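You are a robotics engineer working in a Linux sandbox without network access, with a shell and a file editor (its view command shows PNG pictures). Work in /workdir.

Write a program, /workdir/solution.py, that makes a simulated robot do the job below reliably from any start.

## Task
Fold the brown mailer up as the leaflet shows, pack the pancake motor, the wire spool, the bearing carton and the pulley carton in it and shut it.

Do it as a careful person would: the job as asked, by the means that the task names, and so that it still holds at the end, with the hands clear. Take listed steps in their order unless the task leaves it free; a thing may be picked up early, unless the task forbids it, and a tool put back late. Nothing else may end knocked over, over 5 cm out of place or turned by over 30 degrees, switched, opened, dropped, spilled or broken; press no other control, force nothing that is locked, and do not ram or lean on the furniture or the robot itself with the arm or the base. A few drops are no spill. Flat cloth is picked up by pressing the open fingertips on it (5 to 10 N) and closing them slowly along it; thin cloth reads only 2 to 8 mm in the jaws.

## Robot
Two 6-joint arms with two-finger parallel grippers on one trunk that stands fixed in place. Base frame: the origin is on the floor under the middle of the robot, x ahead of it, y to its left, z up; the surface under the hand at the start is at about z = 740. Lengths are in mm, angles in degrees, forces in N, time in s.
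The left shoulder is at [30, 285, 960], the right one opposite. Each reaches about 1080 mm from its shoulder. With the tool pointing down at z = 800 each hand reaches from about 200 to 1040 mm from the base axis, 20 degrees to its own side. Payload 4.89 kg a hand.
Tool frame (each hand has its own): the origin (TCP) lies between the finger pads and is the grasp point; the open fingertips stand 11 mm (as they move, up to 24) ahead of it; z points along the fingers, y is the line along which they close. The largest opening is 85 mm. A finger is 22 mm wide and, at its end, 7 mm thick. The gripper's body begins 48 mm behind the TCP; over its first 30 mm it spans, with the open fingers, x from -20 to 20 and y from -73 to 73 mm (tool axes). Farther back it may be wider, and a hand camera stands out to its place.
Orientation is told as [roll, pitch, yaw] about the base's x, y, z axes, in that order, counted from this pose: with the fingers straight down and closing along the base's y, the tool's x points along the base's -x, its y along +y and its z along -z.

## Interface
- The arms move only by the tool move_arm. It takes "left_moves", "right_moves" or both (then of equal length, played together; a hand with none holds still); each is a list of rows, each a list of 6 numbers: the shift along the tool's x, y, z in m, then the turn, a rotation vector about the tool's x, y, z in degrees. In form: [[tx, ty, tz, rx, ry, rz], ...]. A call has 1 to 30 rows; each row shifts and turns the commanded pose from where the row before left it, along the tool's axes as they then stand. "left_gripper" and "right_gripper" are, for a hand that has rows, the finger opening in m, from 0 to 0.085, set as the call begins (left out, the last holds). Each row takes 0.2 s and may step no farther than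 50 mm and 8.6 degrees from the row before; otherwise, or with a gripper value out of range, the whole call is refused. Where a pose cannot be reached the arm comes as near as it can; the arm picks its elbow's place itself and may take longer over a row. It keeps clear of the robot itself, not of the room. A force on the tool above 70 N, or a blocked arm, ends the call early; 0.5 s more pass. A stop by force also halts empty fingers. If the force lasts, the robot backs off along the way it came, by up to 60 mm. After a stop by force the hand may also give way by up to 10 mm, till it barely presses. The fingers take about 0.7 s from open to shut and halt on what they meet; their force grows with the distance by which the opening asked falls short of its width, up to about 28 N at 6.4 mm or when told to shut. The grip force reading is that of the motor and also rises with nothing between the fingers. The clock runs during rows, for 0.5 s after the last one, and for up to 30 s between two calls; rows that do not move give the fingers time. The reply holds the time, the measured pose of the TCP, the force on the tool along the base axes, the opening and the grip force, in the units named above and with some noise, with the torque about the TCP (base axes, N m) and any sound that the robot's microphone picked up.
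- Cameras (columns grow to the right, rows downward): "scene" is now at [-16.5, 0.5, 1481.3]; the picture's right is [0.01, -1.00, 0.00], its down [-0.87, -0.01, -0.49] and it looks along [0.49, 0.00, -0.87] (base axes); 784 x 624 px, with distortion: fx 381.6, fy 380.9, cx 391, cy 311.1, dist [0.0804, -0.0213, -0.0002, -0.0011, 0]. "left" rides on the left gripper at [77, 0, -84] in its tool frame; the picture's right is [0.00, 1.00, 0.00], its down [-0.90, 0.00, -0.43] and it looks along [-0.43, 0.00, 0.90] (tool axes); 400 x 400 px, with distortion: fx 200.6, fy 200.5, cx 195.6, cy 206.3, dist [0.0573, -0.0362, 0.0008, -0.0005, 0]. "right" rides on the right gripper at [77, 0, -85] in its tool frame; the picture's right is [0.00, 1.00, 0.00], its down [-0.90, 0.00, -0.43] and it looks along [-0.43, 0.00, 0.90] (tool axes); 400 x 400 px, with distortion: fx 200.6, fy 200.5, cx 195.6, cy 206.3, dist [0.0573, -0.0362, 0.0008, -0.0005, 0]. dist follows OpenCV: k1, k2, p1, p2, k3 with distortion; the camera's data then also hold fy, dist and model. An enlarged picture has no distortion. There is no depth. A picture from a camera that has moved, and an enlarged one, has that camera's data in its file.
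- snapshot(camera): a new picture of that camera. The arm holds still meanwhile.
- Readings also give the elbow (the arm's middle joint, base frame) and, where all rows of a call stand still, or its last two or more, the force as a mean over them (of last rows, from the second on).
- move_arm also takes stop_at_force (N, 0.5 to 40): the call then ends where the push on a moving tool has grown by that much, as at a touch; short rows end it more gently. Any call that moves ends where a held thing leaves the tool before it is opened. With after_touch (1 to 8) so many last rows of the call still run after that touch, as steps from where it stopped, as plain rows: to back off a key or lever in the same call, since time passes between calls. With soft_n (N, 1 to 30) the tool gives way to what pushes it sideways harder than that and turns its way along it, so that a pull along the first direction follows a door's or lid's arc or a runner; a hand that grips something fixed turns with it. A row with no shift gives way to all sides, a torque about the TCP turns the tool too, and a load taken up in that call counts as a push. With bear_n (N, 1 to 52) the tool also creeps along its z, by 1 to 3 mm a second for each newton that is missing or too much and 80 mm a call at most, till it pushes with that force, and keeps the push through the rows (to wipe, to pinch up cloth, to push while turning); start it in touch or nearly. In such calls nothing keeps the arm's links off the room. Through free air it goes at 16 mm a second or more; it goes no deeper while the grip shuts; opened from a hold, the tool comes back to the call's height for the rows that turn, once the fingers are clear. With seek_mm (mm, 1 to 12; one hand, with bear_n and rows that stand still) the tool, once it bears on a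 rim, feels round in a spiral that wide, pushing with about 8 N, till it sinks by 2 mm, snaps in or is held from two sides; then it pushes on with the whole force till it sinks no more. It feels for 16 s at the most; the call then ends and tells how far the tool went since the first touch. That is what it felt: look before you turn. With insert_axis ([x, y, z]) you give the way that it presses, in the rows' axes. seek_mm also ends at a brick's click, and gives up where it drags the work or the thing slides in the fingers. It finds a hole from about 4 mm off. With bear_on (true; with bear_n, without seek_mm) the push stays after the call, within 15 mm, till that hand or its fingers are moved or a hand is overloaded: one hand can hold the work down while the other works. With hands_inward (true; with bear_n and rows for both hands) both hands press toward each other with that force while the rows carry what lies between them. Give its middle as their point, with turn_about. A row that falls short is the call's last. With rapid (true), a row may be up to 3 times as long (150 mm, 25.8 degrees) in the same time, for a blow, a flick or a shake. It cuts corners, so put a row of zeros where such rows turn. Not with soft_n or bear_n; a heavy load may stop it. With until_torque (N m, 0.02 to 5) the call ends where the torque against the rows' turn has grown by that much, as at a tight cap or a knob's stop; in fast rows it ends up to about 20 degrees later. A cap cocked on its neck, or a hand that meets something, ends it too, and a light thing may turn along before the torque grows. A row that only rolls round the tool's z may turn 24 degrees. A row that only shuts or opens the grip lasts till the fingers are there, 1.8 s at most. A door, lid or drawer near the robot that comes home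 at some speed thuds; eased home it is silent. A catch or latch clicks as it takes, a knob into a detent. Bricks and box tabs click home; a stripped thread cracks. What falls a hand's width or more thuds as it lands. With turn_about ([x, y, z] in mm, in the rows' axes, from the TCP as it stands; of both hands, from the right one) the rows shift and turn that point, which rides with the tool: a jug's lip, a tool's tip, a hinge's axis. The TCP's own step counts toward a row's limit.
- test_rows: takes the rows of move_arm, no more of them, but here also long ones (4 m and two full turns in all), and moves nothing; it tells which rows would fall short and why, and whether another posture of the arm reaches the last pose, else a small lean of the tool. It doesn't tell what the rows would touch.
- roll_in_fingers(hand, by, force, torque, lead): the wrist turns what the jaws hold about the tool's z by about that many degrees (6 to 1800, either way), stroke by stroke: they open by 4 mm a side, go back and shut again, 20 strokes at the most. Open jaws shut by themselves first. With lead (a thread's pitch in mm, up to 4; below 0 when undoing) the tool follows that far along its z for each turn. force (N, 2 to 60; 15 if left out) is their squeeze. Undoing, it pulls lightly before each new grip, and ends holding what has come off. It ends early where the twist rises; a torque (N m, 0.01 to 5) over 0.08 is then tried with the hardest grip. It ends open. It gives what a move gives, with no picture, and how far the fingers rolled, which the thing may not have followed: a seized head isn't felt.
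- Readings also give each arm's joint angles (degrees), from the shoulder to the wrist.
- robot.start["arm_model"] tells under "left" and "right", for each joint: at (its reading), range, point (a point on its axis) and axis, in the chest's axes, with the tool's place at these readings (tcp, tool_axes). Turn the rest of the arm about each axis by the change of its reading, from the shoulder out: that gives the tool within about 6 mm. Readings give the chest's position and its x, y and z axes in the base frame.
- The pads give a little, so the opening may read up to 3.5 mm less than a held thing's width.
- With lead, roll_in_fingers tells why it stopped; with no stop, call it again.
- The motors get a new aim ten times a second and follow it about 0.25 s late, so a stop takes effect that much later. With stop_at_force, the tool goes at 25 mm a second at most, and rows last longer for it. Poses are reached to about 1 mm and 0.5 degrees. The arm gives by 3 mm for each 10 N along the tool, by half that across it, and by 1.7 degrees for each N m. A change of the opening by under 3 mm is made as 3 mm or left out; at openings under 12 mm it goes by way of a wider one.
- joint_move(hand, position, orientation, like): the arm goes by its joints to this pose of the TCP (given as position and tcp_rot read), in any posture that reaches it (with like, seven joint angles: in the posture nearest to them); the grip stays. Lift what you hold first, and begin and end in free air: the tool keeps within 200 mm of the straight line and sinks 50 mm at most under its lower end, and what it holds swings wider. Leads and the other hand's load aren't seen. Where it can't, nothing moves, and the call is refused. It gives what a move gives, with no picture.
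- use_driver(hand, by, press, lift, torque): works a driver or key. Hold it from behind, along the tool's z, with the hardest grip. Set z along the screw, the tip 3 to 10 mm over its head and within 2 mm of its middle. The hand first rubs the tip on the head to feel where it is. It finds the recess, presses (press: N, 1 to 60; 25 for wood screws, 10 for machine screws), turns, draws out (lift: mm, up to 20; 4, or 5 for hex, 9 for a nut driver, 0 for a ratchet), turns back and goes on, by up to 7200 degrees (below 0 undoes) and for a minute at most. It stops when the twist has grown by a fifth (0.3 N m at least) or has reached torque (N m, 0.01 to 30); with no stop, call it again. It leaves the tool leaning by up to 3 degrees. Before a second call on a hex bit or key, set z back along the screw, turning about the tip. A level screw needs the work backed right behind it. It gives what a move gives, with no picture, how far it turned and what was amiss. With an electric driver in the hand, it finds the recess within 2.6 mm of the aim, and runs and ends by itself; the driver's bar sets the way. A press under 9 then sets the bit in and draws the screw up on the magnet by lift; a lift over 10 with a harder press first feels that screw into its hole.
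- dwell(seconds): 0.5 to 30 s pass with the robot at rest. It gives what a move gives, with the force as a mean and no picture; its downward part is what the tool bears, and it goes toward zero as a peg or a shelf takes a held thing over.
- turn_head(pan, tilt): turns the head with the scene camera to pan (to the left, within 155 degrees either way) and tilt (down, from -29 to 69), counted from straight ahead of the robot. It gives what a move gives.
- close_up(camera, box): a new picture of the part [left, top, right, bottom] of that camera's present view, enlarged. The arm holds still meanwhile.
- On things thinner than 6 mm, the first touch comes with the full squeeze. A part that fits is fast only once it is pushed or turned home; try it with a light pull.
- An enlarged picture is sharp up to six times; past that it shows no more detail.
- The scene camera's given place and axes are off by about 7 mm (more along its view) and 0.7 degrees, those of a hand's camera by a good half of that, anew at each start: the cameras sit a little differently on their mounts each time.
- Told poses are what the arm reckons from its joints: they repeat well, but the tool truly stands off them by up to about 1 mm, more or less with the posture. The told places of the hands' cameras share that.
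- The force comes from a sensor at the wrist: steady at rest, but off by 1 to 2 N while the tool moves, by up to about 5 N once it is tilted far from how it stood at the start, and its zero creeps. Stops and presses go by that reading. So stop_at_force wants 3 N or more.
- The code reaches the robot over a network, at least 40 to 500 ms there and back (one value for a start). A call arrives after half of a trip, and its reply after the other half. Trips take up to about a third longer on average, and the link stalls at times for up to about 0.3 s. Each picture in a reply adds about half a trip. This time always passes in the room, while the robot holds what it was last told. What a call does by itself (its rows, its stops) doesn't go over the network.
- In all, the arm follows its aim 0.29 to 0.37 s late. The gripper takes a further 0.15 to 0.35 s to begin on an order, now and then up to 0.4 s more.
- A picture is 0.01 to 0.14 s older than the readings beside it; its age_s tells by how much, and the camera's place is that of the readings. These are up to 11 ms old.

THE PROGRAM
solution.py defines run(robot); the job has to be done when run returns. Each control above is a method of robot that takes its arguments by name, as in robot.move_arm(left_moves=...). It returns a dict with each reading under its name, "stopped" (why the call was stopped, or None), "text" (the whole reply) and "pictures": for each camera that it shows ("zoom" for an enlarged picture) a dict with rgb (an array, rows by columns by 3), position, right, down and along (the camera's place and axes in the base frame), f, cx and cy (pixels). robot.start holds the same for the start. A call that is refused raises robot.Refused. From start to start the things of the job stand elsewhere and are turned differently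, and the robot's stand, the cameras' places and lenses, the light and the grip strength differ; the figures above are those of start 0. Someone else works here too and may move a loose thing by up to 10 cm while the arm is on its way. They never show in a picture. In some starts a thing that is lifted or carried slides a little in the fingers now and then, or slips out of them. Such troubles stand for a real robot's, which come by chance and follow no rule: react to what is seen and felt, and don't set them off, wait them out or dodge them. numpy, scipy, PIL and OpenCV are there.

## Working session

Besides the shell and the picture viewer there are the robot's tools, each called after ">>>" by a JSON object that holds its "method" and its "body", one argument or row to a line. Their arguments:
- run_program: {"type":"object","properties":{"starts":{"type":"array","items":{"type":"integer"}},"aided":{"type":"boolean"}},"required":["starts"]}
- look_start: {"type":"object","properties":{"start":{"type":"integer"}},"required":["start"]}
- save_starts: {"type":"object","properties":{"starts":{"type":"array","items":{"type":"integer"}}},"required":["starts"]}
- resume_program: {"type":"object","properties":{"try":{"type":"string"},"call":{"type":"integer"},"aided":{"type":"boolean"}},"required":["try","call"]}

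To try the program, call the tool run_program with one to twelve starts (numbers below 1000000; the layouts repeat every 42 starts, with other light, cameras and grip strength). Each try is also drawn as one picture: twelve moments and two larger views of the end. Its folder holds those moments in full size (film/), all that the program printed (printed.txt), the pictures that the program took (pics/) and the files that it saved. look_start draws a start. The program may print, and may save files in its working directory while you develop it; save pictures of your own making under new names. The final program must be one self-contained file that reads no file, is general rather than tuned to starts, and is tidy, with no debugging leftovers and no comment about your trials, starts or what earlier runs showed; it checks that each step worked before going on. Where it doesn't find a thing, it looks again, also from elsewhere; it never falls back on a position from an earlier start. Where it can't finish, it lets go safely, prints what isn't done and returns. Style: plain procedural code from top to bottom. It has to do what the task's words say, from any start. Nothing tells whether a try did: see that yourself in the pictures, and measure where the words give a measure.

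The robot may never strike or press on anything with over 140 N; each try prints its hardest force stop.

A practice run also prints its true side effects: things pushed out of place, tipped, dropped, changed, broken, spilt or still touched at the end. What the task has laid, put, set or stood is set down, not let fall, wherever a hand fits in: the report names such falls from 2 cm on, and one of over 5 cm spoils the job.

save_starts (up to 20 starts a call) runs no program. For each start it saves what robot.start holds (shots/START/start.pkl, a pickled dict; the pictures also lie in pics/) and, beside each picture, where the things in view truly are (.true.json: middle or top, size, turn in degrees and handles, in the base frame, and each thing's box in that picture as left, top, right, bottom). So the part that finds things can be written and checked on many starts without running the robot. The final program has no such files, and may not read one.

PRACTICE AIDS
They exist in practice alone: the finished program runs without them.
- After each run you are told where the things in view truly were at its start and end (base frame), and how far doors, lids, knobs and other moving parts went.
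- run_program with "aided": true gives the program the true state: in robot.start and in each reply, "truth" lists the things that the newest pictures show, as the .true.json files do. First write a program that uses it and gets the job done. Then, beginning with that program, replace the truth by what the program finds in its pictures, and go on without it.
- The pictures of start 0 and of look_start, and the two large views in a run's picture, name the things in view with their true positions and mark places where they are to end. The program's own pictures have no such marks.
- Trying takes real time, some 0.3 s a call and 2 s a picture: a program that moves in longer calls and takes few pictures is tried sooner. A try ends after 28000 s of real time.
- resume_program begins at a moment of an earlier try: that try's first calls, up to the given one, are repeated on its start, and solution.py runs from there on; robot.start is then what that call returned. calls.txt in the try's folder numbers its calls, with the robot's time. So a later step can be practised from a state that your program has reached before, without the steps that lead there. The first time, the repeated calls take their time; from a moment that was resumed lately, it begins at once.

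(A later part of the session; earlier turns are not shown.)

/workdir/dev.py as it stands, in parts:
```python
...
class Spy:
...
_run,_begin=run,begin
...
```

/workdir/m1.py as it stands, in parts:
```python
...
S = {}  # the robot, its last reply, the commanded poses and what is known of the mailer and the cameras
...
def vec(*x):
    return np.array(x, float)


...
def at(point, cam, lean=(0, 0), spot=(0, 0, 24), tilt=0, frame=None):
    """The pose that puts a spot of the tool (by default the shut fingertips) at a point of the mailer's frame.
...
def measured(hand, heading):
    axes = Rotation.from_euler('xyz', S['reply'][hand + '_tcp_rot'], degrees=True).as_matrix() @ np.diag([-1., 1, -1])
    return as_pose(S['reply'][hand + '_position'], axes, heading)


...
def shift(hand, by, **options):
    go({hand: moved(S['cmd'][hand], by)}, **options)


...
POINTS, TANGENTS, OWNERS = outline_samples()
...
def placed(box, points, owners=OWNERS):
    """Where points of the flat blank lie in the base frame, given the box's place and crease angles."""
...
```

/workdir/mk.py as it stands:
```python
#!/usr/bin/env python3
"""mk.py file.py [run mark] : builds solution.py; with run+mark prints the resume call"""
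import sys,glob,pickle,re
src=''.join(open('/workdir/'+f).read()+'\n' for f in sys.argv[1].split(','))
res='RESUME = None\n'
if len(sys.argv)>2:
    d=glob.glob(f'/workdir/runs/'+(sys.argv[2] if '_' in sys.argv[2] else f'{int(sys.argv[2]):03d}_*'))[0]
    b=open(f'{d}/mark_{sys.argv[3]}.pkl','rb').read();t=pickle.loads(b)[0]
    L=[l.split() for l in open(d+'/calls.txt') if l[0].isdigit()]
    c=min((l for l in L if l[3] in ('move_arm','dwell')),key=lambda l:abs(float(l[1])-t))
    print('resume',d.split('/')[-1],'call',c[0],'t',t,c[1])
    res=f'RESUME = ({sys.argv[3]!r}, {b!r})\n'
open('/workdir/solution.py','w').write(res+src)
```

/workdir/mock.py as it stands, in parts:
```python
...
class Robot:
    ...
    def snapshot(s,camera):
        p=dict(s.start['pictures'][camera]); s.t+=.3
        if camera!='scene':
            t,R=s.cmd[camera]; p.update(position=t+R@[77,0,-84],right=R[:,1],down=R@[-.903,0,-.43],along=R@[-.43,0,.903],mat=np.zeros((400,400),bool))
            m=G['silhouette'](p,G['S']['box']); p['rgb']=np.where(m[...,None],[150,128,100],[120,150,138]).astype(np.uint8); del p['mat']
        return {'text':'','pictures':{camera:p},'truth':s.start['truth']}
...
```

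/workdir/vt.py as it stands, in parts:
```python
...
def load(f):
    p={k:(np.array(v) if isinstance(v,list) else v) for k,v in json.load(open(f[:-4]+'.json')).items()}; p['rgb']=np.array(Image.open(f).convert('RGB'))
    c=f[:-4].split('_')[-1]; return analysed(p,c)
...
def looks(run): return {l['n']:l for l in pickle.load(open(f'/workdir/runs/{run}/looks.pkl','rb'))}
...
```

```bash
cd /workdir && for s in 12 7 19; do echo "=== $s"; grep -n "rollR" runs/033_start$s/moves.txt | head -14 | cut -c1-330; done; echo; echo "=== 031"; grep -n "roll" runs/031_start8/moves.txt | cut -c1-330
```

```text
=== 12
124:323.7 rollR move |l[-53.   -8.2   4.7] F[-2.3 -3.8 34.4] o0.0 |r[164.5   1.6  62.8] F[ 1.3 -2.4  2.8] o39.7 LFE=89 LBE=88 RI=10 RT=31 front=88 RO=50 back=83 RBE=91  
125:326.4 rollR move |l[-52.9  -8.1   4.8] F[-2.3 -3.  33.5] o0.0 |r[83.8  1.8 62.7] F[ 2.7 -1.5  2.8] o39.9 RT=37 RI=11 LFE=89 RO=90 LBE=88 RBE=91 RFE=90 front=88 back=83  
126:329.4 rollR move |l[-52.9  -8.1   4.8] F[-2.3 -3.1 34.7] o0.0 |r[74.1  1.6 31.1] F[-0.3 -0.6  2.6] o39.9 RT=85 RI=48 RO=90 LFE=89 RBE=90 RFE=90 LBE=88 front=88 back=84  
127:331.0 rollR move |l[-52.9  -8.1   4.8] F[-2.1 -3.1 33.8] o0.0 |r[80.5  1.8 17.5] F[ 0.3 -0.2  3. ] o27.3 RI=64 RO=90 RT=92 RBE=90 RFE=90 LFE=89 LBE=88 front=88 back=85  
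128:333.2 rollR move |l[-53.   -8.2   5. ] F[-2.  -4.3 36. ] o0.0 |r[89.5  1.5 20.6] F[-5.8  0.8 -8.7] o9.2 RI=111 RO=90 RT=69 RBE=90 RFE=90 LFE=89 LBE=88 front=88 back=85  
129:336.5 rollR move |l[-52.9  -8.1   4.8] F[-1.8 -3.4 34.8] o0.0 |r[89.7  0.9 20.5] F[-0.9  0.1 -0.6] o30.0 RI=109 RO=90 RT=69 RBE=90 RFE=90 LFE=89 LBE=88 front=88 back=85  
130:337.9 rollR move |l[-52.9  -8.1   4.8] F[-2.1 -3.7 34.7] o0.0 |r[88.1  1.4 85.8] F[-0.1 -0.2 -0.6] o30.0 LFE=89 RT=69 LBE=88 RI=109 front=88 RO=90 RBE=90 RFE=90  
131:339.5 rollR move |l[-52.9  -8.    4.8] F[-1.9 -3.4 34.6] o0.0 |r[88.3  1.9 70.1] F[-0.2  0.2  0.2] o0.0 RT=69 LFE=89 LBE=88 RI=109 RO=90 RBE=90 RFE=90 front=88  
132:342.3 rollR move |l[-52.9  -8.    4.8] F[-2.  -2.2 33.5] o0.0 |r[86.9  1.3 61.9] F[ 2.6 -6.1 28.3] o0.0 RT=69 LFE=89 RI=110 LBE=88 RO=90 RBE=90 RFE=90 front=88 back=85  
133:344.1 rollR move |l[-52.9  -8.    4.8] F[-2.3 -3.  34.5] o0.0 |r[130.    1.3 140.1] F[ 0.3 -0.4  0.5] o0.0 LFE=89 LBE=88 front=88 back=85 RT=70  
140:364.8 rollR move |l[-63.7  -9.3 146.1] F[-1.1 -0.2  0. ] o0.0 |r[184.2   1.3 147.5] F[ 1.1 -2.7  1.1] o85.3 RT=48 RI=64 lid=-23 LFE=89 LBE=88 tuck=7 RO=52 front=88  
141:366.0 rollR move |l[-54.2  -9.3 141.7] F[-0.5 -0.1  0.6] o0.0 |r[184.3   1.  147.4] F[ 1.  -2.1  1. ] o85.3 RT=48 lid=-23 RI=64 LFE=89 LBE=88 tuck=7 RO=52 front=88  
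142:368.3 rollR move |l[-54.1  -8.8  27.2] F[-0.6 -0.  -0.3] o0.0 |r[183.4   0.1 147.4] F[ 0.8 -1.7  1.2] o85.3 LFE=89 LBE=88 front=88 back=85 RT=48 lid=-23 RI=64  
143:370.1 rollR move |l[-53.3  -8.9  10.4] F[-0.5 -0.7  0.5] o0.0 |r[183.3  -0.  147.4] F[ 0.8 -1.6  0.9] o85.3 LFE=89 LBE=88 front=88 back=85 RT=48 RI=64  
=== 7
138:378.4 rollR move |l[-45.3  -3.    4.8] F[-1.5 -3.  34.8] o0.0 |r[164.   -0.   60.9] F[ 1.   2.1 -0.1] o40.4 LFE=91 RI=10 RT=33 LBE=88 front=88 back=80 RO=51 RBE=87  
139:381.1 rollR move |l[-45.3  -3.    4.8] F[-1.9 -2.9 34.3] o0.0 |r[83.4  0.4 60.4] F[2.  0.8 0.1] o40.4 RT=41 RI=11 RO=90 LFE=91 RFE=93 RBE=91 LBE=88 front=88 back=80  
140:385.0 rollR move |l[-45.3  -3.    4.8] F[-2.  -2.8 34.4] o0.0 |r[73.8  0.2 29.3] F[ 2.8 -0.5  4.3] o41.6 RI=60 RT=74 RO=90 RFE=93 RBE=95 LFE=91 LBE=88 front=88 back=81  
141:386.7 rollR move |l[-45.3  -3.    4.8] F[-1.8 -2.8 34.1] o0.0 |r[80.4  0.4 16.4] F[3.5 1.2 5.6] o28.8 RI=83 RO=90 RT=73 RFE=94 RBE=93 LFE=91 LBE=88 front=87 back=82  
142:388.9 rollR move |l[-45.4  -2.9   5.3] F[-0.3 -0.3  2.3] o0.0 |r[90.3  0.5 19.8] F[0.3 0.9 0.7] o9.2 RI=111 RO=90 RT=69 RFE=90 RBE=90 LFE=91 LBE=88 front=87 back=82  ['stopped in row 4 (right hand): the held thing left the tool; the commanded pose is now the measured one']
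143:390.6 rollR move |l[-45.5  -2.8   4.4] F[ -8.9 -16.4  65.1] o0.0 |r[90.4  0.2 19.7] F[-2.8  5.8 -8.5] o9.2 RI=111 RO=90 RT=69 RFE=90 RBE=90 LFE=91 LBE=88 front=87 back=82  
144:392.9 rollR move |l[-45.4  -2.5   4.3] F[ -9.7 -16.5  65.9] o0.0 |r[90.3  0.3 20.5] F[-0.7  0.9  1.6] o30.4 RI=99 RO=89 RT=65 RFE=89 RBE=89 LFE=91 LBE=88 front=87 back=82  
145:394.4 rollR move |l[-45.3  -2.3   4.3] F[ -9.6 -16.   65.7] o0.0 |r[88.4 -0.9 85.9] F[0.3 0.4 0.3] o30.0 RI=62 LFE=91 LBE=88 RT=41 front=87 back=82 RFE=89 RBE=87 RO=52  
146:396.1 rollR move |l[-45.2  -2.2   4.3] F[ -9.7 -15.2  65.5] o0.0 |r[90.1 -0.7 71.9] F[ 3.7 -0.6  5.8] o12.0 RI=55 LFE=91 LBE=88 RT=48 RFE=89 front=87 RBE=87 RO=47 back=82  
147:398.2 rollR move |l[-45.2  -1.8   5. ] F[-0.2 -3.9  7.4] o0.0 |r[86.7  0.2 63.6] F[ 0.1 -0.1  3.9] o0.0 RI=74 LFE=91 LBE=88 RFE=89 RBE=91 RT=48 RO=41 front=87 back=82  ['stopped in row 5 (right hand): the held thing left the tool; the commanded pose is now the measured one']
148:400.3 rollR move |l[-45.1  -1.9   5.2] F[ 0.2 -1.8  5.3] o0.0 |r[84.2  0.2 61.7] F[-3.7 -4.5 30.5] o0.0 RI=77 LFE=91 LBE=88 RFE=89 RBE=97 RT=45 RO=44 front=87 back=83  
149:403.2 rollR move |l[-45.2  -1.4   5.1] F[-0.2 -1.9  5.9] o0.0 |r[130.   -0.6 139.1] F[-0.5  0.6  0.6] o0.0 LFE=91 LBE=88 front=87 back=84 RI=62 RT=40 lid=-22  
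156:424.5 rollR move |l[-56.8   0.3 150. ] F[-0.4  0.6  0. ] o0.0 |r[184.3  -0.4 146.6] F[0.4 1.2 0.4] o85.2 lid=-22 RI=62 tuck=5 LBE=88 LFE=91 RO=42 front=87 back=84  
157:425.9 rollR move |l[-47.3   0.5 145.7] F[-0.9 -0.3  0.2] o0.0 |r[184.2  -0.4 146.6] F[0.5 1.1 0.3] o85.2 lid=-22 RI=62 tuck=5 LBE=88 LFE=91 front=87 RO=42 back=84  
=== 19
173:413.4 rollR move |l[-52.5  -7.5   4.1] F[-1.7 -3.7 33.3] o0.0 |r[165.2   0.1  62.4] F[-2.7 -1.1  2.8] o40.3 LFE=90 LBE=88 RI=10 RT=31 front=87 RO=50 back=82 RFE=88 RBE=90  
174:415.8 rollR move |l[-52.5  -7.4   4.1] F[-1.9 -3.7 34.7] o0.0 |r[85.1  0.2 61.9] F[-0.6 -1.8  2.7] o40.3 RT=37 RI=11 LFE=90 RO=90 LBE=88 RFE=90 RBE=90 front=87 back=82  
175:418.7 rollR move |l[-52.5  -7.4   4.1] F[-2.1 -3.  34.2] o0.0 |r[74.7 -0.2 31.1] F[-0.8  0.8  2.7] o40.9 RI=63 RT=71 RO=90 LFE=90 RFE=90 RBE=90 LBE=88 front=87 back=82  
176:420.7 rollR move |l[-52.4  -7.4   4.7] F[-0.9 -1.   3.1] o0.0 |r[81.   0.4 15.6] F[ 0.4 -0.6  2.8] o26.7 RI=82 RO=90 RT=77 RFE=90 RBE=89 LFE=90 LBE=88 front=87 back=83  ['stopped in row 3 (right hand): the held thing left the tool; the commanded pose is now the measured one']
177:421.9 rollR move |l[-51.4  -4.6   4.7] F[ 1.9 -0.5  4.7] o0.0 |r[81.6  0.6 15.7] F[ 1.  -0.6  2.9] o27.1 RI=81 RO=89 RT=77 RFE=89 RBE=89 LFE=90 LBE=88 front=87 back=83  ['stopped in row 1 (left hand): the force on the tool passed its limit at 83 N (the readings are from after the stop); the commanded pose is now the mea']
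185:443.3 rollR move |l[-55.5  -0.2 128.6] F[ 0.3 -0.1 -1.1] o0.0 |r[184.   -0.6 148.9] F[-1.8 -0.9  2.2] o85.1 RT=42 front=86 RI=44 RFE=88 RO=52 LFE=89 lid=-23 LBE=88 back=82  
186:445.4 rollR move |l[-45.4  -1.4 124.4] F[0.3 0.3 0.2] o0.0 |r[183.7  -0.9 148.7] F[-2.  -1.3  2.1] o85.1 RT=42 front=86 RI=44 RFE=88 RO=52 LFE=89 lid=-23 back=82 LBE=88  
187:447.5 rollR move |l[-45.3  -1.4 184.5] F[ 0.  -0.1 -0.6] o0.0 |r[183.7  -0.9 148.7] F[-1.7 -1.2  2. ] o85.1 RT=42 RI=44 RFE=88 RO=52 front=86 LFE=89 RBE=87 lid=-23 LBE=88  
188:449.7 rollR move |l[-45.1  -1.2 244.3] F[ 0.9 -0.2 -0.9] o0.0 |r[183.7  -0.9 148.7] F[-2.  -1.3  2.3] o85.1 RT=42 RI=44 RFE=88 RO=52 RBE=87 front=86 LFE=89 back=82 LBE=88  
195:469.5 rollR move |l[-55.1  -1.4 129.2] F[-0.   0.3  0.1] o0.0 |r[184.2  -0.7 148.8] F[-2.2 -0.9  2.1] o85.1 RT=42 front=86 RI=44 RFE=88 RO=52 LFE=89 lid=-23 LBE=88 back=82  
196:470.6 rollR move |l[-45.6  -0.6 124.9] F[-0.3  0.1 -0.6] o0.0 |r[183.9  -0.9 148.6] F[-2.  -0.9  2.2] o85.1 RT=42 front=86 RI=44 RFE=88 RO=52 LFE=89 lid=-23 back=82 LBE=88  
197:472.8 rollR move |l[-45.3  -1.5 184.8] F[ 0.4  0.6 -0.5] o0.0 |r[183.9  -0.9 148.6] F[-2.  -0.7  2.1] o85.1 RT=42 RI=44 RFE=88 RO=52 front=86 LFE=89 RBE=87 lid=-23 LBE=88  
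198:475.2 rollR move |l[-44.5  -1.3 244.7] F[ 0.4  0.7 -0.9] o0.0 |r[183.9  -1.  148.7] F[-1.9 -1.2  1.7] o85.1 RT=42 RI=44 RFE=88 RO=52 RBE=87 front=86 LFE=89 back=82 LBE=88  

=== 031
123:281.3 rollR move |l[-46.2  -1.7   4.8] F[-1.1 -3.9 35.4] o0.0 |r[164.4   0.5  62.5] F[-2.  -3.2 -1.1] o40.0 LFE=92 RI=10 LBE=88 RT=29 front=87 back=82 RO=50 RFE=90 
124:283.6 rollR move |l[-46.2  -1.6   4.8] F[-1.4 -3.7 35.3] o0.0 |r[83.9  1.1 61.7] F[-0.6 -3.3 -0.9] o40.5 RT=36 RI=11 RO=90 LFE=92 LBE=88 RFE=90 RBE=90 front=87 back=82 
125:286.4 rollR move |l[-46.1  -1.6   4.8] F[-1.1 -3.5 35.7] o0.0 |r[74.5  1.  30.5] F[ 0.  -0.9  1.8] o40.5 RI=49 RT=83 RO=90 RFE=90 RBE=90 LFE=92 LBE=88 front=87 back=83 
126:288.4 rollR move |l[-46.1  -1.6   4.5] F[-1.4 -3.4 35.2] o0.0 |r[81.1  1.2 16.4] F[2.4 0.4 1.9] o27.6 RI=67 RO=90 RT=90 RFE=90 RBE=90 LFE=92 LBE=88 front=87 back=84 
127:291.0 rollR move |l[-46.   -1.5   4.6] F[-1.  -2.9 35. ] o0.0 |r[90.2  1.1 21.7] F[ 1.  -1.1 -7.2] o9.2 RI=110 RT=70 RO=90 RFE=90 RBE=90 LFE=92 LBE=88 front=87 back=84 
128:293.4 rollR move |l[-45.9  -1.5   4.5] F[-1.  -2.6 35.1] o0.0 |r[90.5  0.8 22.1] F[ 0.3  0.1 -0.7] o29.9 RI=108 RT=71 RO=90 RFE=90 RBE=90 LFE=92 LBE=88 front=87 back=84 
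129:294.5 rollR move |l[-45.9  -1.4   4.5] F[-0.9 -2.6 34.8] o0.0 |r[87.9  0.8 85.1] F[ 0.4  0.  -0.5] o29.9 LFE=92 RT=71 LBE=88 front=87 RI=108 RO=90 back=84 RFE=90 RBE=90 
130:295.8 rollR move |l[-45.9  -1.4   4.5] F[-1.2 -2.7 35.1] o0.0 |r[87.8  0.8 70.3] F[0.3 0.4 0.1] o0.0 RT=71 LFE=92 LBE=88 RI=108 RO=90 RFE=90 RBE=90 front=87 back=84 
131:298.4 rollR move |l[-45.9  -1.3   4.5] F[-1.  -1.4 34.1] o0.0 |r[85.7  1.  59. ] F[ 1.1 -6.  23. ] o0.0 RT=94 LFE=92 LBE=88 RI=87 RO=90 RFE=90 RBE=90 front=88 back=87 ['heard: click, click']
132:299.9 rollR move |l[-45.9  -1.4   4.5] F[-1.4 -2.3 34.7] o0.0 |r[129.6   1.1 139.7] F[ 0.2  0.3 -0.4] o0.0 LFE=92 LBE=88 front=88 back=88 RT=93 lid=-21 
150:340.2 rollL move |l[-165.1   -1.9   63.1] F[0.5 0.9 1.2] o39.6 |r[46.3  2.3  3.8] F[ 5.8 -4.6 34.9] o0.0 RI=87 RO=90 RT=93 RFE=90 RBE=90 LI=11 LT=30 front=88 back=88 LO=50 
151:342.5 rollL move |l[-84.4  -2.   62.3] F[-0.6  0.6  2.1] o40.0 |r[46.3  2.4  3.8] F[ 5.5 -4.6 34.4] o0.0 LT=37 RI=87 LI=12 RO=90 LO=88 RT=93 RFE=90 RBE=90 LFE=92 LBE=89 
152:345.2 rollL move |l[-74.5  -1.4  31.6] F[0.5 0.9 3.5] o40.0 |r[46.4  2.1  4.1] F[ 5.1 -4.7 34.4] o0.0 LT=99 LI=33 LO=90 RI=87 LFE=92 RO=90 LBE=90 RT=93 RFE=90 RBE=90 
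153:347.2 rollL move |l[-80.5  -1.2  17.6] F[2.8 0.4 2.4] o27.1 |r[46.4  2.2  4.1] F[ 5.  -4.4 34.4] o0.0 LI=58 LO=90 LT=99 LFE=91 RI=87 LBE=90 RO=90 RT=93 RFE=90 RBE=90 
154:349.1 rollL move |l[-89.   -1.7  21. ] F[ 8.   2.7 -9.2] o9.2 |r[45.6  2.4  3.9] F[ 2.3 -4.4 34.1] o0.0 LI=108 LO=90 LT=72 LFE=90 RI=87 LBE=90 RO=90 RT=92 RFE=90 RBE=90 
155:351.5 rollL move |l[-89.   -2.5  21.6] F[ 1.1  0.  -0.2] o29.9 |r[45.4  2.4  3.7] F[ 2.2 -4.1 33.8] o0.0 LI=102 LO=90 LT=77 LFE=90 RI=87 LBE=90 RO=90 RT=92 RFE=90 RBE=90 
156:352.6 rollL move |l[-88.3  -2.4  86.5] F[ 0.5  0.2 -0.3] o29.9 |r[45.4  2.4  3.7] F[ 2.1 -4.2 33.9] o0.0 RI=87 RO=90 LT=77 RT=92 RFE=90 RBE=90 front=88 back=87 LI=102 LO=90 
157:353.9 rollL move |l[-87.9  -1.7  70.7] F[0.8 0.2 0.2] o0.0 |r[45.4  2.5  3.7] F[ 2.2 -5.1 33.8] o0.0 LT=77 RI=87 RO=90 RT=92 RFE=90 RBE=90 LI=102 LO=90 LFE=90 LBE=90 
158:356.4 rollL move |l[-87.2  -1.4  59.8] F[ 3.2 -4.4 27.6] o0.0 |r[45.4  2.6  3.7] F[ 1.3 -3.9 32.9] o0.0 LT=94 RI=87 RO=90 RT=92 RFE=90 RBE=90 LO=90 LI=86 LFE=90 LBE=90 ['heard: click, click']
159:358.0 rollL move |l[-129.8   -2.2  141. ] F[0.7 0.4 0. ] o0.0 |r[45.3  2.6  3.7] F[ 2.1 -4.6 34.1] o0.0 RI=87 RO=90 RT=92 RFE=90 RBE=90 front=89 back=89 LT=94 lid=-21 
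```

```bash
cd /workdir && cat tmp/lifts.py; for r in 033_start19 033_start12 033_start7 031_start8; do echo "=== $r"; python3 tmp/lifts.py $r 2>&1 | cut -c1-150 | head -60; done
```

```text
import sys,re,glob
for run in sys.argv[1:]:
  for d in sorted(glob.glob(f'/workdir/runs/{run}*')):
    L=open(d+'/moves.txt').read().split('\n'); out=[]
    for l in L:
        w=l.split()
        if len(w)<3: continue
        for step,h,key in (('front','r','front'),('back','l','tuck'),('raise','l','tuck')):
            m=re.search(r'\|'+h+r'\[([^\]]*)\] F\[([^\]]*)\] o([\d.]+)',l)
            if w[1]==step and 58<float(m[3])<63:
                p=list(map(float,m[1].split()));F=list(map(float,m[2].split()))
                if p[2]<48 and p[2]>-5:
                    a=re.search(key+r'=(-?\d+)',l); out.append((key,f"w{p[2]:.1f}F{F[1]:.0f},{F[2]:.0f}a{a[1] if a else 0}"))
    for key in ('front','tuck'): print(d[-11:],key,' '.join(b for a,b in out if a==key))
=== 033_start19
033_start19 front w9.9F1,1a0 w2.5F-7,0a0 w11.2F-8,-1a9 w20.9F0,1a0 w4.8F0,1a0 w40.6F-0,1a0 w9.1F0,1a0 w2.4F-10,2a0 w10.1F-8,-0a8 w19.4F-10,-1a17 w27.9
033_start19 tuck w10.4F-0,0a0 w2.9F0,-0a0 w10.8F-0,-1a0 w4.8F-0,0a0 w35.3F1,-0a0 w9.4F0,0a0 w2.8F4,-1a0 w10.7F8,-3a10 w17.9F10,-2a18 w25.7F11,0a28 w32
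=== 033_start12
033_start12 front w10.1F0,-0a0 w2.7F-7,3a0 w10.0F-9,-1a8 w18.3F-9,-2a16 w27.0F-12,0a25 w35.8F-11,2a35 w4.2F0,0a12 w41.2F-5,2a66
033_start12 tuck w9.6F0,0a0 w2.5F2,2a0 w10.6F8,-1a9 w18.2F10,-0a18 w25.9F11,0a27 w33.0F10,2a37 w4.0F-0,1a13 w36.9F6,4a64
=== 033_start7
/033_start7 front w9.5F1,2a0 w2.2F-4,3a0 w9.9F-5,-2a7 w17.4F-9,-3a15 w26.3F-10,1a24 w33.9F-11,3a32 w3.8F0,2a10 w41.4F-5,3a64
/033_start7 tuck w9.2F1,0a0 w2.6F9,0a0 w10.7F10,-1a9 w18.7F11,-0a18 w26.4F12,1a28 w33.3F10,3a37 w4.2F1,1a14 w35.5F5,2a68
=== 031_start8
/031_start8 front w8.9F1,0a0 w2.2F-4,-0a0 w10.1F-8,-2a8 w18.7F-9,-2a17 w26.9F-10,-0a26 w34.9F-10,2a35 w4.0F0,0a12 w41.3F-5,2a65
/031_start8 tuck w10.1F0,-0a0 w3.6F7,-0a0 w12.0F9,-2a11 w19.2F10,-1a19 w27.0F10,-0a29 w33.9F9,1a38 w5.3F0,0a14 w36.9F6,3a67
```

```bash
cd /workdir && cat > tmp/l.py <<'E'
exec(open('/workdir/vt.py').read())
for n in range(20):
    T=json.load(open(f'/workdir/shots/{n}/pics/000_scene.true.json'))['things']
    m=[t for t in T if t['name']=='brown mailer'][0]; b=[t for t in T if 'board' in t['name']]
    S['box']={'x':m['centre'][0],'y':m['centre'][1],'yaw':m['yaw']}
    P=placed(S['box'],POINTS)
    f=lambda u,v: at((u,v,0),0)[:2]
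    print(n,vec(*m['centre'][:2],m['yaw']),'xmin/max',vec(P[:,0].min(),P[:,0].max()),'ymin/max',vec(P[:,1].min(),P[:,1].max()),'appr',f(50,-134),'R',f(180,-62),'L',f(-180,-62),'board',b and vec(*b[0]['centre'][:2],b[0]['yaw']))
print([t['name'] for t in T if 'now' not in t])
E
python3 tmp/l.py; grep -n "front" runs/033_start5/moves.txt | head -24 | cut -c1-300
```

```text
0 [360. 152. -83.] xmin/max [235.8 640. ] ymin/max [-66.1 370.1] appr [233.1  86. ] R [320.4 -34.2] L [276.5 323.1] board []
1 [ 363.  155. -115.] xmin/max [213.7 636.9] ymin/max [-58.9 368.9] appr [220.4 166.3] R [230.7  18.1] L [382.9 344.3] board [ 359. -182.  -91.]
2 [ 334.  206. -108.] xmin/max [193.5 613. ] ymin/max [-12.1 424.1] appr [191.1 199.9] R [219.4  54. ] L [330.7 396.3] board []
3 [ 377.  165. -108.] xmin/max [236.5 656. ] ymin/max [-53.1 383.1] appr [234.1 158.9] R [262.4  13. ] L [373.7 355.3] board []
4 [359. 172. -78.] xmin/max [227.2 639.6] ymin/max [-47.1 391.1] appr [238.3  95.2] R [335.8 -17. ] L [260.9 335.2] board []
5 [308. 211. -94.] xmin/max [187.7 586.6] ymin/max [ -5.7 427.7] appr [170.8 170.5] R [233.6  35.8] L [258.7 394.9] board [ 399. -199. -109.]
6 [306. 207. -87.] xmin/max [187.1 584. ] ymin/max [ -9.1 423.1] appr [174.8 150.1] R [253.5  24. ] L [234.7 383.5] board [ 362. -159.  -94.]
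7 [385. 189. -75.] xmin/max [248.8 665.1] ymin/max [-29.9 407.9] appr [268.5 106. ] R [371.7  -0.9] L [278.5 346.8] board []
8 [ 366.  163. -123.] xmin/max [207.3 629.8] ymin/max [-53.6 368.3] appr [226.4 194. ] R [216.   45.8] L [412.  347.7] board []
9 [ 306.  135. -101.] xmin/max [175.8 586.6] ymin/max [-84. 354.] appr [164.9 111.5] R [210.8 -29.9] L [279.5 323.5] board [ 396. -171.  -80.]
10 [320. 206. -77.] xmin/max [186.7 600.4] ymin/max [-13.1 425.1] appr [200.7 127.1] R [300.1  16.7] L [219.1 367.4] board [ 383. -179.  -91.]
11 [300. 125. -75.] xmin/max [163.8 580.1] ymin/max [-93.9 343.9] appr [183.5  42. ] R [286.7 -64.9] L [193.5 282.8] board [ 359. -175.  -72.]
12 [330. 216. -65.] xmin/max [180.7 603.9] ymin/max [  2.1 429.9] appr [229.7 114.1] R [349.9  26.7] L [197.7 352.9] board []
13 [296. 191. -87.] xmin/max [177.1 574. ] ymin/max [-25.1 407.1] appr [164.8 134.1] R [243.5   8. ] L [224.7 367.5] board [ 347. -180.  -89.]
14 [296. 108. -98.] xmin/max [170.5 576.3] ymin/max [-110.4  326.4] appr [156.3  77.1] R [209.6 -61.6] L [259.7 294.9] board [ 374. -203.  -77.]
15 [334. 154. -77.] xmin/max [200.7 614.4] ymin/max [-65.1 373.1] appr [214.7  75.1] R [314.1 -35.3] L [233.1 315.4] board [ 384. -171.  -82.]
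16 [319. 134. -84.] xmin/max [196.  598.6] ymin/max [-83.7 351.7] appr [191.   70.3] R [276.2 -51.5] L [238.5 306.5] board []
17 [ 382.  129. -121.] xmin/max [225.5 648.8] ymin/max [-84.2 336.8] appr [241.4 155.2] R [236.1   6.6] L [421.6 315.2] board [ 387. -201.  -56.]
18 [299. 180. -90.] xmin/max [184.5 574.6] ymin/max [-33.9 393.9] appr [165. 130.] R [237.   0.] L [237. 360.] board [ 381. -182.  -89.]
19 [ 360.  179. -113.] xmin/max [213.  635.6] ymin/max [-36.5 394.5] appr [217.1 185.3] R [232.6  37.5] L [373.3 368.9] board []
['brown mailer', 'pancake motor', 'brown mailer inside', 'wire spool', 'bearing carton', 'pulley carton', 'mailer leaflet']
9:27.2 front move |l[-246.8  113.9  218.7] F[ 0.3 -0.1 -0.3] o85.2 |r[ 60.   45.  164.4] F[0.3 0.  0.5] o85.2   
10:29.4 front move |l[-246.7  113.7  218.7] F[0.2 0.2 0.1] o85.2 |r[322.8 146.  220. ] F[0.2 0.  0.3] o85.2   
11:32.0 front move |l[-24.4  19.9 106.9] F[-0.9  0.  -0.2] o0.0 |r[322.4 146.1 219.9] F[0.1 0.6 0.6] o85.2   
12:33.8 front move |l[-24.7  19.3  13.4] F[-0.6  0.1 -0.4] o0.0 |r[323.6 144.  219.8] F[0.1 0.5 0.2] o85.2   
13:35.4 front move |l[-24.8  19.1   4.3] F[-0.4 -1.  26.9] o0.0 |r[323.7 143.6 220. ] F[-0.1  0.1  0. ] o85.2   
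14:36.4 front move |l[-24.8  19.1   4.2] F[-0.3 -1.6 33.5] o0.0 |r[323.8 143.6 220. ] F[0.1 0.1 0. ] o85.2   
15:39.9 front move |l[-24.7  19.1   4.2] F[-0.9 -1.8 33.6] o0.0 |r[ 35.6 -92.1  95.3] F[0.4 0.1 0.3] o60.5   
16:41.6 front move |l[-25.6  20.9   4.2] F[-0.7 -1.7 33.6] o0.0 |r[ 35.6 -92.1  24.7] F[ 0.1 -0.2  0.5] o60.5   ["right hand out of reach, approached as far as the arm can: row 3 (row 3: the arm would meet the robot's body; short by 15.0 mm and 0.0 degrees)"]
17:42.8 front move |l[-25.6  20.9   4.2] F[-1.  -1.8 33.9] o0.0 |r[ 35.7 -91.2  24.1] F[1.1 0.7 0.3] o60.5   ["right hand out of reach, approached as far as the arm can: row 2 (row 2: the arm would meet the robot's body; short by 3.0 mm and 0.0 degrees)"]
18:44.2 front move |l[-25.6  20.9   4.2] F[-0.9 -1.6 34. ] o0.0 |r[ 35.7 -88.7  32.7] F[-0.   0.6  0.5] o60.5   
19:45.2 front move |l[-25.6  20.9   4.2] F[-0.9 -1.8 34.2] o0.0 |r[ 35.7 -94.3  33.8] F[0.1 0.2 0.7] o60.5   ["right hand out of reach, approached as far as the arm can: row 1 (row 1: the arm would meet the robot's body; short by 6.0 mm and 0.0 degrees)"]
20:48.2 front move |l[-25.6  20.9   4.2] F[-0.7 -1.8 34.2] o0.0 |r[ 35.4 -49.   69.9] F[0.  0.  0.1] o60.5   
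21:49.7 front move |l[-25.6  20.9   4.2] F[-1.6 -1.8 34. ] o0.0 |r[ 35.8 -92.7 106.1] F[0.6 0.  0.9] o60.5   
22:51.0 front move |l[-25.2  21.1   5.1] F[ 1.8 -1.3  4.6] o0.0 |r[  49.5 -127.9   86.5] F[-0.6  0.2 -0.1] o0.0   ["right hand out of reach, approached as far as the arm can: row 3 (row 3: the arm would meet the robot's body; short by 13.0 mm and 0.0 degrees)", "stopped in row 3 (right hand): the ar
29:66.4 front move |l[-247.7  114.2  204.3] F[ 0.9 -0.1  0.2] o0.0 |r[321.4 145.6 219.4] F[ 0.4 -0.2  0.6] o85.2   
30:67.4 front move |l[-247.7  114.2  204.3] F[ 0.8 -0.   0. ] o0.0 |r[321.4 145.6 219.5] F[ 0.2 -0.2  0.5] o85.2   
31:69.4 front move |l[-25.3  19.2 106.2] F[-0.8 -0.1  0.2] o0.0 |r[321.4 145.6 219.4] F[ 0.5 -0.4  0.5] o85.2   
32:71.3 front move |l[-25.4  19.8  11.8] F[-0.6  0.8  0.2] o0.0 |r[322.4 138.8 219.4] F[0.2 0.  0.7] o85.2   
33:72.9 front move |l[-25.3  20.    4.3] F[-0.3 -3.8 30.2] o0.0 |r[322.7 138.3 218.7] F[ 0.3 -0.1  0.1] o85.2   
34:73.9 front move |l[-25.3  20.    4.2] F[-0.3 -2.7 36.9] o0.0 |r[323.1 138.9 219.1] F[ 0.5 -0.1  0.1] o85.2   
35:77.4 front move |l[-25.3  20.    4.2] F[-1.  -2.6 37.1] o0.0 |r[ 35.5 -93.1  93.7] F[0.5 0.3 0. ] o60.1   
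36:79.1 front move |l[-26.1  25.2   4.2] F[-0.5 -2.7 36.7] o0.0 |r[ 35.4 -93.2  25.2] F[-0.2  0.5  0.7] o60.1   ["right hand out of reach, approached as far as the arm can: row 3 (row 3: the arm would meet the robot's body; short by 16.0 mm and 0.0 degrees)"]
37:80.3 front move |l[-26.1  25.2   4.2] F[-0.6 -2.8 36.9] o0.0 |r[ 35.8 -92.4  24.4] F[ 0.4 -0.1  0.5] o60.1   ["right hand out of reach, approached as far as the arm can: row 2 (row 2: the arm would meet the robot's body; short by 3.0 mm and 0.0 degrees)"]
38:81.6 front move |l[-26.1  25.2   4.2] F[-0.6 -2.9 37.2] o0.0 |r[ 35.2 -89.9  33.2] F[-0.2  0.4 -0.5] o60.1   
```

```bash
cd /workdir && grep -n " back " runs/033_start7/moves.txt | sed -n 18,34p | cut -c1-290; echo; grep -n " back " runs/033_start12/moves.txt | tail -9 | cut -c1-290; ls runs/033_start7/film runs/033_start7/pics | head -70
```

```text
57:138.8 back move |l[-15.3 225.   24.9] F[ 0.6 -0.   8.9] o2.8 |r[ 9.9 20.4 79.9] F[1.1 1.4 0.4] o0.0 tuck=90 front=90 RFE=-43 LFE=-43  
58:140.8 back move |l[-15.3 225.   24.9] F[ 0.5 -0.1 10.5] o2.8 |r[ 9.9 -9.6 46.6] F[0.5 0.8 0.5] o0.0 tuck=90 front=90 RFE=-43 LFE=-43  
59:142.3 back move |l[-15.3 225.   24.8] F[ 0.6 -0.2 10. ] o2.8 |r[ 9.8 -9.6 13.3] F[0.3 1.2 0.2] o0.0 tuck=90 front=90 RFE=-43 LFE=-43  
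60:144.2 back move |l[-15.3 225.   24.8] F[0.3 0.7 8.9] o2.8 |r[ 9.5 -8.7  5.9] F[ 7.3 -3.8 22.4] o0.0 tuck=90 front=90 RFE=-43 LFE=-43  
61:145.5 back move |l[-15.4 224.9  24.8] F[-0.3  1.   8.7] o2.8 |r[ 9.5 -8.7  5.8] F[ 9.9 -4.5 32.2] o0.0 tuck=90 front=90 RFE=-43 LFE=-43  
62:146.8 back move |l[-15.4 224.9  24.8] F[-0.2  0.8  8.7] o2.8 |r[ 9.4 -8.7  5.7] F[10.3 -4.4 34.3] o0.0 tuck=90 front=90 RFE=-43 LFE=-43  
63:152.6 back move |l[-16.   60.  184.4] F[-2.2  2.5  2.1] o2.8 |r[ 9.1 -8.6  5.7] F[11.4 -5.  37.2] o0.0 tuck=-11 front=90 back=65 lid=37 RFE=-43 LFE=-43  
64:157.4 back dwel |l[-16.1  59.5 184.4] F[-3.1  2.   2.2] o2.8 |r[ 9.1 -8.4  5.4] F[10.4 -4.7 36.9] o0.0 tuck=-11 front=90 back=65 lid=37 RFE=-43 LFE=-43  
65:159.7 back move |l[-15.8 161.8 147.3] F[-3.3  3.3  3.8] o2.8 |r[ 9.1 -8.4  5.4] F[10.  -4.9 36.9] o0.0 tuck=29 front=90 lid=34 back=27 RFE=-43 LFE=-43  
66:163.0 back move |l[-15.9 161.9 152.7] F[-0.7  0.5  0.2] o60.8 |r[ 8.9 -8.3  5.4] F[ 9.6 -4.5 36.7] o0.0 tuck=16 front=90 lid=19 back=34 RFE=-43 LFE=-43  
67:164.2 back move |l[-15.5 160.1 195.9] F[-0.5  0.5 -0.2] o60.4 |r[ 8.9 -8.3  5.4] F[ 9.4 -4.4 36.6] o0.0 front=90 tuck=15 back=32 RFE=-43 LFE=-43 lid=18  
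68:167.4 back move |l[ -5.8 115.9  23.5] F[-2.   2.2  2.8] o0.0 |r[ 8.8 -8.2  5.4] F[ 9.1 -4.2 36.3] o0.0 front=90 lid=23 back=44 RFE=-43 tuck=15  
69:170.9 back move |l[-5.8 25.9 30.4] F[-3.7 12.7 18.1] o0.0 |r[ 8.6 -8.2  5.5] F[ 9.  -4.6 37. ] o0.0 back=139 front=90 lid=-46 RFE=-43 LBE=-7 RBE=-7 LFE=-43  
70:174.8 back dwel |l[-5.9 24.9 29.5] F[-4.2 11.3 15.9] o0.0 |r[ 8.5 -8.2  5.5] F[ 8.6 -4.5 37.1] o0.0 back=140 front=90 lid=-49 RFE=-43 LBE=-12 RBE=-12 tuck=10  
71:176.2 back move |l[-6.  25.6 31.2] F[-1.9  4.9  8.7] o0.0 |r[ 9.  -9.4  6.7] F[ 1.2 -1.4  2.1] o0.0 back=137 front=90 lid=-44 RFE=-43 LBE=-7 RBE=-7 LFE=-43  ['stopped in row 3 (right hand): the force on the tool passed its limit at 70 N (the readings are from after the stop); the comman
78:196.9 back move |l[-227.8  180.2  210.1] F[-0.1  0.5  0. ] o0.0 |r[  9.5  -8.8 106.1] F[0.  1.4 1.2] o0.0 front=90 lid=-20 back=76 RFE=-43 LFE=-43 tuck=10  
79:199.9 back move |l[-228.5  179.7  210.1] F[-0.1  0.5  0.1] o0.0 |r[ 9.6 -8.8 11.8] F[0.7 0.9 0.1] o0.0 front=90 back=76 RFE=-43 LFE=-43 lid=-20  

67:155.5 back move |l[-15.5 160.1 196.6] F[-0.6 -0.1 -0.1] o60.1 |r[ 8.7 -7.6  5.5] F[ 7.3 -4.9 33.5] o0.0 front=90 tuck=16 back=34 RFE=-44 LFE=-44 lid=14  
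68:158.5 back move |l[ -5.2 115.9  23.5] F[ 0.3 -0.1  1.2] o0.0 |r[ 8.5 -7.5  5.5] F[ 7.2 -5.1 33.4] o0.0 front=90 lid=18 back=46 RFE=-44 tuck=16 LFE=-44  
69:161.8 back move |l[-5.5 24.9 30.8] F[-0.8  8.8 17.5] o0.0 |r[ 8.4 -7.6  5.5] F[ 6.8 -5.9 33.5] o0.0 back=139 front=90 lid=-47 LBE=-7 RFE=-44 RBE=-7 LFE=-44  
70:165.7 back dwel |l[-5.8 24.  30. ] F[-0.8  7.3 15.5] o0.0 |r[ 8.4 -7.6  5.5] F[ 6.5 -6.1 33.6] o0.0 back=140 front=90 lid=-50 LBE=-12 RFE=-44 RBE=-12  
71:169.9 back move |l[-5.6 22.  28.1] F[ 0.4  2.8 11. ] o0.0 |r[199.4 -18.6 170.8] F[ 0.1 -0.6 -0.6] o0.0 back=143 lid=-24 front=90 LBE=-15 RBE=-15 tuck=6  
72:172.1 back move |l[-5.1 16.2 22.8] F[-2.1  7.7 39.1] o0.0 |r[199.4 -18.9 170.8] F[ 0.1 -0.8 -0.2] o0.0 back=148 lid=-23 front=90 LBE=-24 RBE=-24 tuck=6  
73:178.9 back dwel |l[-5.2 12.4 15.2] F[-0.6  1.9 17.4] o0.0 |r[199.3 -18.7 170.7] F[ 0.1 -0.8 -0.5] o0.0 back=161 lid=-23 front=90 LBE=-75 RBE=-75 LFE=-44  
74:182.7 back move |l[ -5.6 194.3 106. ] F[ 0.6 -0.7  0.7] o0.0 |r[199.2 -18.6 170.6] F[-0.2 -0.7 -0.5] o0.0 tuck=6 lid=-22 back=93 RFE=-44 RBE=-39 LBE=-39  
75:186.2 back move |l[-120.4  168.7  220.4] F[-0.5 -0.6  0.2] o0.0 |r[ 59.8 -68.8 151.7] F[ 0.2 -0.5 -0.3] o39.9 RFE=-44 lid=-22 front=90 tuck=6 back=93 RBE=-39  
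runs/033_start7/film:
00_0s.png
01_23s.png
02_51s.png
03_88s.png
04_115s.png
05_142s.png
06_177s.png
07_230s.png
08_292s.png
09_403s.png
10_457s.png
11_523s.png

runs/033_start7/pics:
000_left.json
000_left.png
000_right.json
000_right.png
000_scene.json
000_scene.png
001_scene.json
001_scene.png
004_left.json
004_left.png
006_left.json
006_left.png
009_left.json
009_left.png
014_right.json
014_right.png
016_right.json
016_right.png
019_right.json
019_right.png
024_left.json
024_left.png
030_right.json
030_right.png
054_right.json
054_right.png
057_right.json
057_right.png
066_right.json
066_right.png
068_right.json
068_right.png
076_left.json
076_left.png
110_scene.json
110_scene.png
116_right.json
116_right.png
120_right.json
120_right.png
136_right.json
136_right.png
138_right.json
138_right.png
146_right.json
146_right.png
150_right.json
150_right.png
165_left.json
165_left.png
169_left.json
169_left.png
186_right.json
186_right.png
198_right.json
```

View /workdir/runs/033_start7/film/06_177s.png

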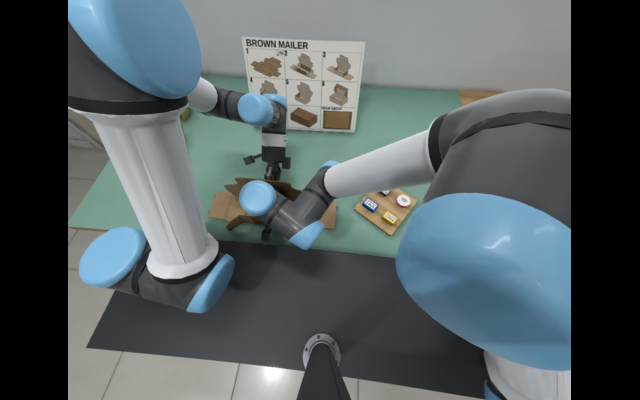

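```bash
cd /workdir && sed -n 80,88p runs/033_start7/calls.txt | cut -c1-200; cat > x1.py <<'E'
def run(robot):
    robot=Spy(robot); _begin(robot); S['step']='x'
    S['box'].update(x=BOX[0],y=BOX[1],yaw=BOX[2])
    S['cmd']={h:measured(h,-270 if h==L else -180) for h in HANDS}
    for c in ('scene',L,R): robot.snapshot(camera=c)
    for k in range(10):
        shift(R,vec(3,-10,40)/12)
    for c in ('scene',L,R): robot.snapshot(camera=c)
E
python3 - <<'E'
import pickle
l=pickle.load(open('/workdir/runs/033_start7/looks.pkl','rb'))
for x in l: print(x['n'],x['step'],[round(x['box'][k],1) for k in ('x','y','yaw')])
E
```

```text
80 163.0 s move_arm
81 164.2 s move_arm
82 167.4 s move_arm
83 170.9 s move_arm
84 174.8 s dwell
85 176.2 s move_arm
86 176.6 s snapshot
87 179.7 s move_arm
88 181.3 s move_arm
8 front [np.float64(384.3), np.float64(188.4), np.float64(-74.7)]
9 front [np.float64(384.1), np.float64(188.9), np.float64(-74.6)]
10 front [np.float64(385.8), np.float64(190.0), np.float64(-73.9)]
11 near [305, 205, -90]
12 near [np.float64(304.5), np.float64(205.4), np.float64(-89.9)]
13 back [np.float64(305.3), np.float64(203.6), np.float64(-89.7)]
14 back [np.float64(305.2), np.float64(203.5), np.float64(-89.8)]
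16 see [np.float64(279.4), np.float64(210.3), np.float64(-85.8)]
17 back [np.float64(265.5), np.float64(209.2), np.float64(-85.7)]
18 back [np.float64(258.5), np.float64(209.7), np.float64(-86.0)]
19 far [455, 205, -90]
20 far [np.float64(455.5), np.float64(205.6), np.float64(-89.9)]
21 earsL [np.float64(455.5), np.float64(205.3), np.float64(-89.8)]
22 earsL [np.float64(454.0), np.float64(206.6), np.float64(-90.4)]
23 earsR [np.float64(455.3), np.float64(205.1), np.float64(-90.1)]
24 earsR [np.float64(456.9), np.float64(205.0), np.float64(-89.9)]
25 sideR [np.float64(457.3), np.float64(206.5), np.float64(-89.8)]
26 rollR [np.float64(458.4), np.float64(198.9), np.float64(-90.2)]
28 see [np.float64(458.6), np.float64(199.2), np.float64(-90.0)]
29 rollR [np.float64(457.7), np.float64(205.0), np.float64(-90.5)]
31 see [np.float64(459.5), np.float64(199.1), np.float64(-90.5)]
32 rollR [np.float64(458.7), np.float64(203.9), np.float64(-90.9)]
33 rollR [np.float64(461.1), np.float64(204.3), np.float64(-90.8)]
```

```bash
cd /workdir && sed -i 's/BOX\[0\]/305.2/;s/BOX\[1\]/203.5/;s/BOX\[2\]/-89.8/' x1.py && ./mk.py m1.py,m2.py,dev.py,x1.py
```

```text
(no output)
```

>>> {"method": "resume_program", "body": {
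  "try": "033_start7",
  "call": 84,
  "aided": true
}}

```text
start 7: the program ran to its end; ended at 192 s after 16 calls; force stops 0; side effects: mailer back is still touched; mailer lid is still touched; picture: runs/034_start7/film.png
truly, at the start (base frame, mm): brown mailer middle [385.0, 189.0, 741.0], turned -75.0 degrees; pancake motor middle [417.0, -171.0, 764.0], turned -125.0 degrees; brown mailer inside top [389.0, 190.0, 743.0], turned -75.0 degrees; wire spool middle [374.0, -234.0, 758.0], turned -125.0 degrees; bearing carton middle [348.0, -123.0, 758.0], turned -125.0 degrees; pulley carton middle [305.0, -186.0, 759.0], turned -125.0 degrees; brown mailer right lid wing middle [577.0, 134.0, 741.0], turned to 0.0 degrees (shut 90.0, open 0.0); brown mailer lid middle [549.0, 234.0, 741.0], turned to -0.0 degrees (shut 90.0, open 0.0); mailer leaflet middle [773.0, 155.0, 873.0], turned -88.0 degrees; brown mailer back wall middle [468.0, 212.0, 741.0], turned to -0.0 degrees (shut 90.0, open 0.0); brown mailer right back ear middle [497.0, 100.0, 741.0], turned to 0.0 degrees (shut 90.0, open 0.0); brown mailer tuck flap middle [626.0, 255.0, 741.0], turned to -0.0 degrees (shut 90.0, open 0.0); brown mailer right outer wall middle [417.0, 71.0, 741.0], turned to -0.0 degrees (shut 90.0, open 0.0); brown mailer left lid wing middle [522.0, 334.0, 741.0], turned to 0.0 degrees (shut 90.0, open 0.0); brown mailer right wall top middle [426.0, 40.0, 741.0], turned to 0.0 degrees (shut 90.0, open 0.0); brown mailer left back ear middle [436.0, 322.0, 741.0], turned to 0.0 degrees (shut 90.0, open 0.0)
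truly, at the end (base frame, mm): brown mailer middle [304.0, 206.0, 741.0], turned -89.0 degrees; pancake motor middle [417.0, -171.0, 764.0], turned -125.0 degrees; brown mailer inside top [308.0, 206.0, 743.0], turned -89.0 degrees; wire spool middle [374.0, -234.0, 758.0], turned -125.0 degrees; bearing carton middle [348.0, -123.0, 758.0], turned -125.0 degrees; pulley carton middle [305.0, -186.0, 759.0], turned -125.0 degrees; brown mailer back wall middle [338.0, 206.0, 760.0], turned to 141.3 degrees (shut 90.0, open 0.0); brown mailer front wall middle [247.0, 205.0, 770.0], turned to 90.1 degrees (shut 90.0, open 0.0); brown mailer lid middle [312.0, 206.0, 833.0], turned to -47.6 degrees (shut 90.0, open 0.0); brown mailer right lid wing middle [312.0, 102.0, 833.0], turned to 0.7 degrees (shut 90.0, open 0.0); brown mailer right front ear middle [232.0, 97.0, 769.0], turned to -43.3 degrees (shut 90.0, open 0.0); brown mailer left back ear middle [341.0, 320.0, 763.0], turned to -11.4 degrees (shut 90.0, open 0.0); brown mailer left lid wing middle [310.0, 309.0, 833.0], turned to 0.2 degrees (shut 90.0, open 0.0); brown mailer right outer wall middle [305.0, 83.0, 742.0], turned to 0.7 degrees (shut 90.0, open 0.0); brown mailer right back ear middle [343.0, 92.0, 763.0], turned to -11.4 degrees (shut 90.0, open 0.0); brown mailer tuck flap middle [302.0, 206.0, 912.0], turned to 9.5 degrees (shut 90.0, open 0.0)
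truly, parts that move: brown mailer right lid wing turns from 90 (shut) to 0 (open) degrees: 0 at the start, 0 to 0.8 on the way, 0.7 at the end; brown mailer lid turns from 90 (shut) to 0 (open) degrees: -0 at the start, -49.2 to 36.8 on the way, -47.6 at the end; brown mailer back wall turns from 90 (shut) to 0 (open) degrees: -0 at the start, -0 to 141.4 on the way, 141.3 at the end; brown mailer right back ear turns from 90 (shut) to 0 (open) degrees: 0 at the start, -12.9 to 0.5 on the way, -11.4 at the end; brown mailer tuck flap turns from 90 (shut) to 0 (open) degrees: -0 at the start, -11 to 89.9 on the way, 9.5 at the end; brown mailer right outer wall turns from 90 (shut) to 0 (open) degrees: -0 at the start, -0 to 0.7 on the way, 0.7 at the end; brown mailer left lid wing turns from 90 (shut) to 0 (open) degrees: 0 at the start, 0 to 0.2 on the way, 0.2 at the end; brown mailer right wall top turns from 90 (shut) to 0 (open) degrees: 0 at the start, 0 to 0 on the way, -0 at the end
```

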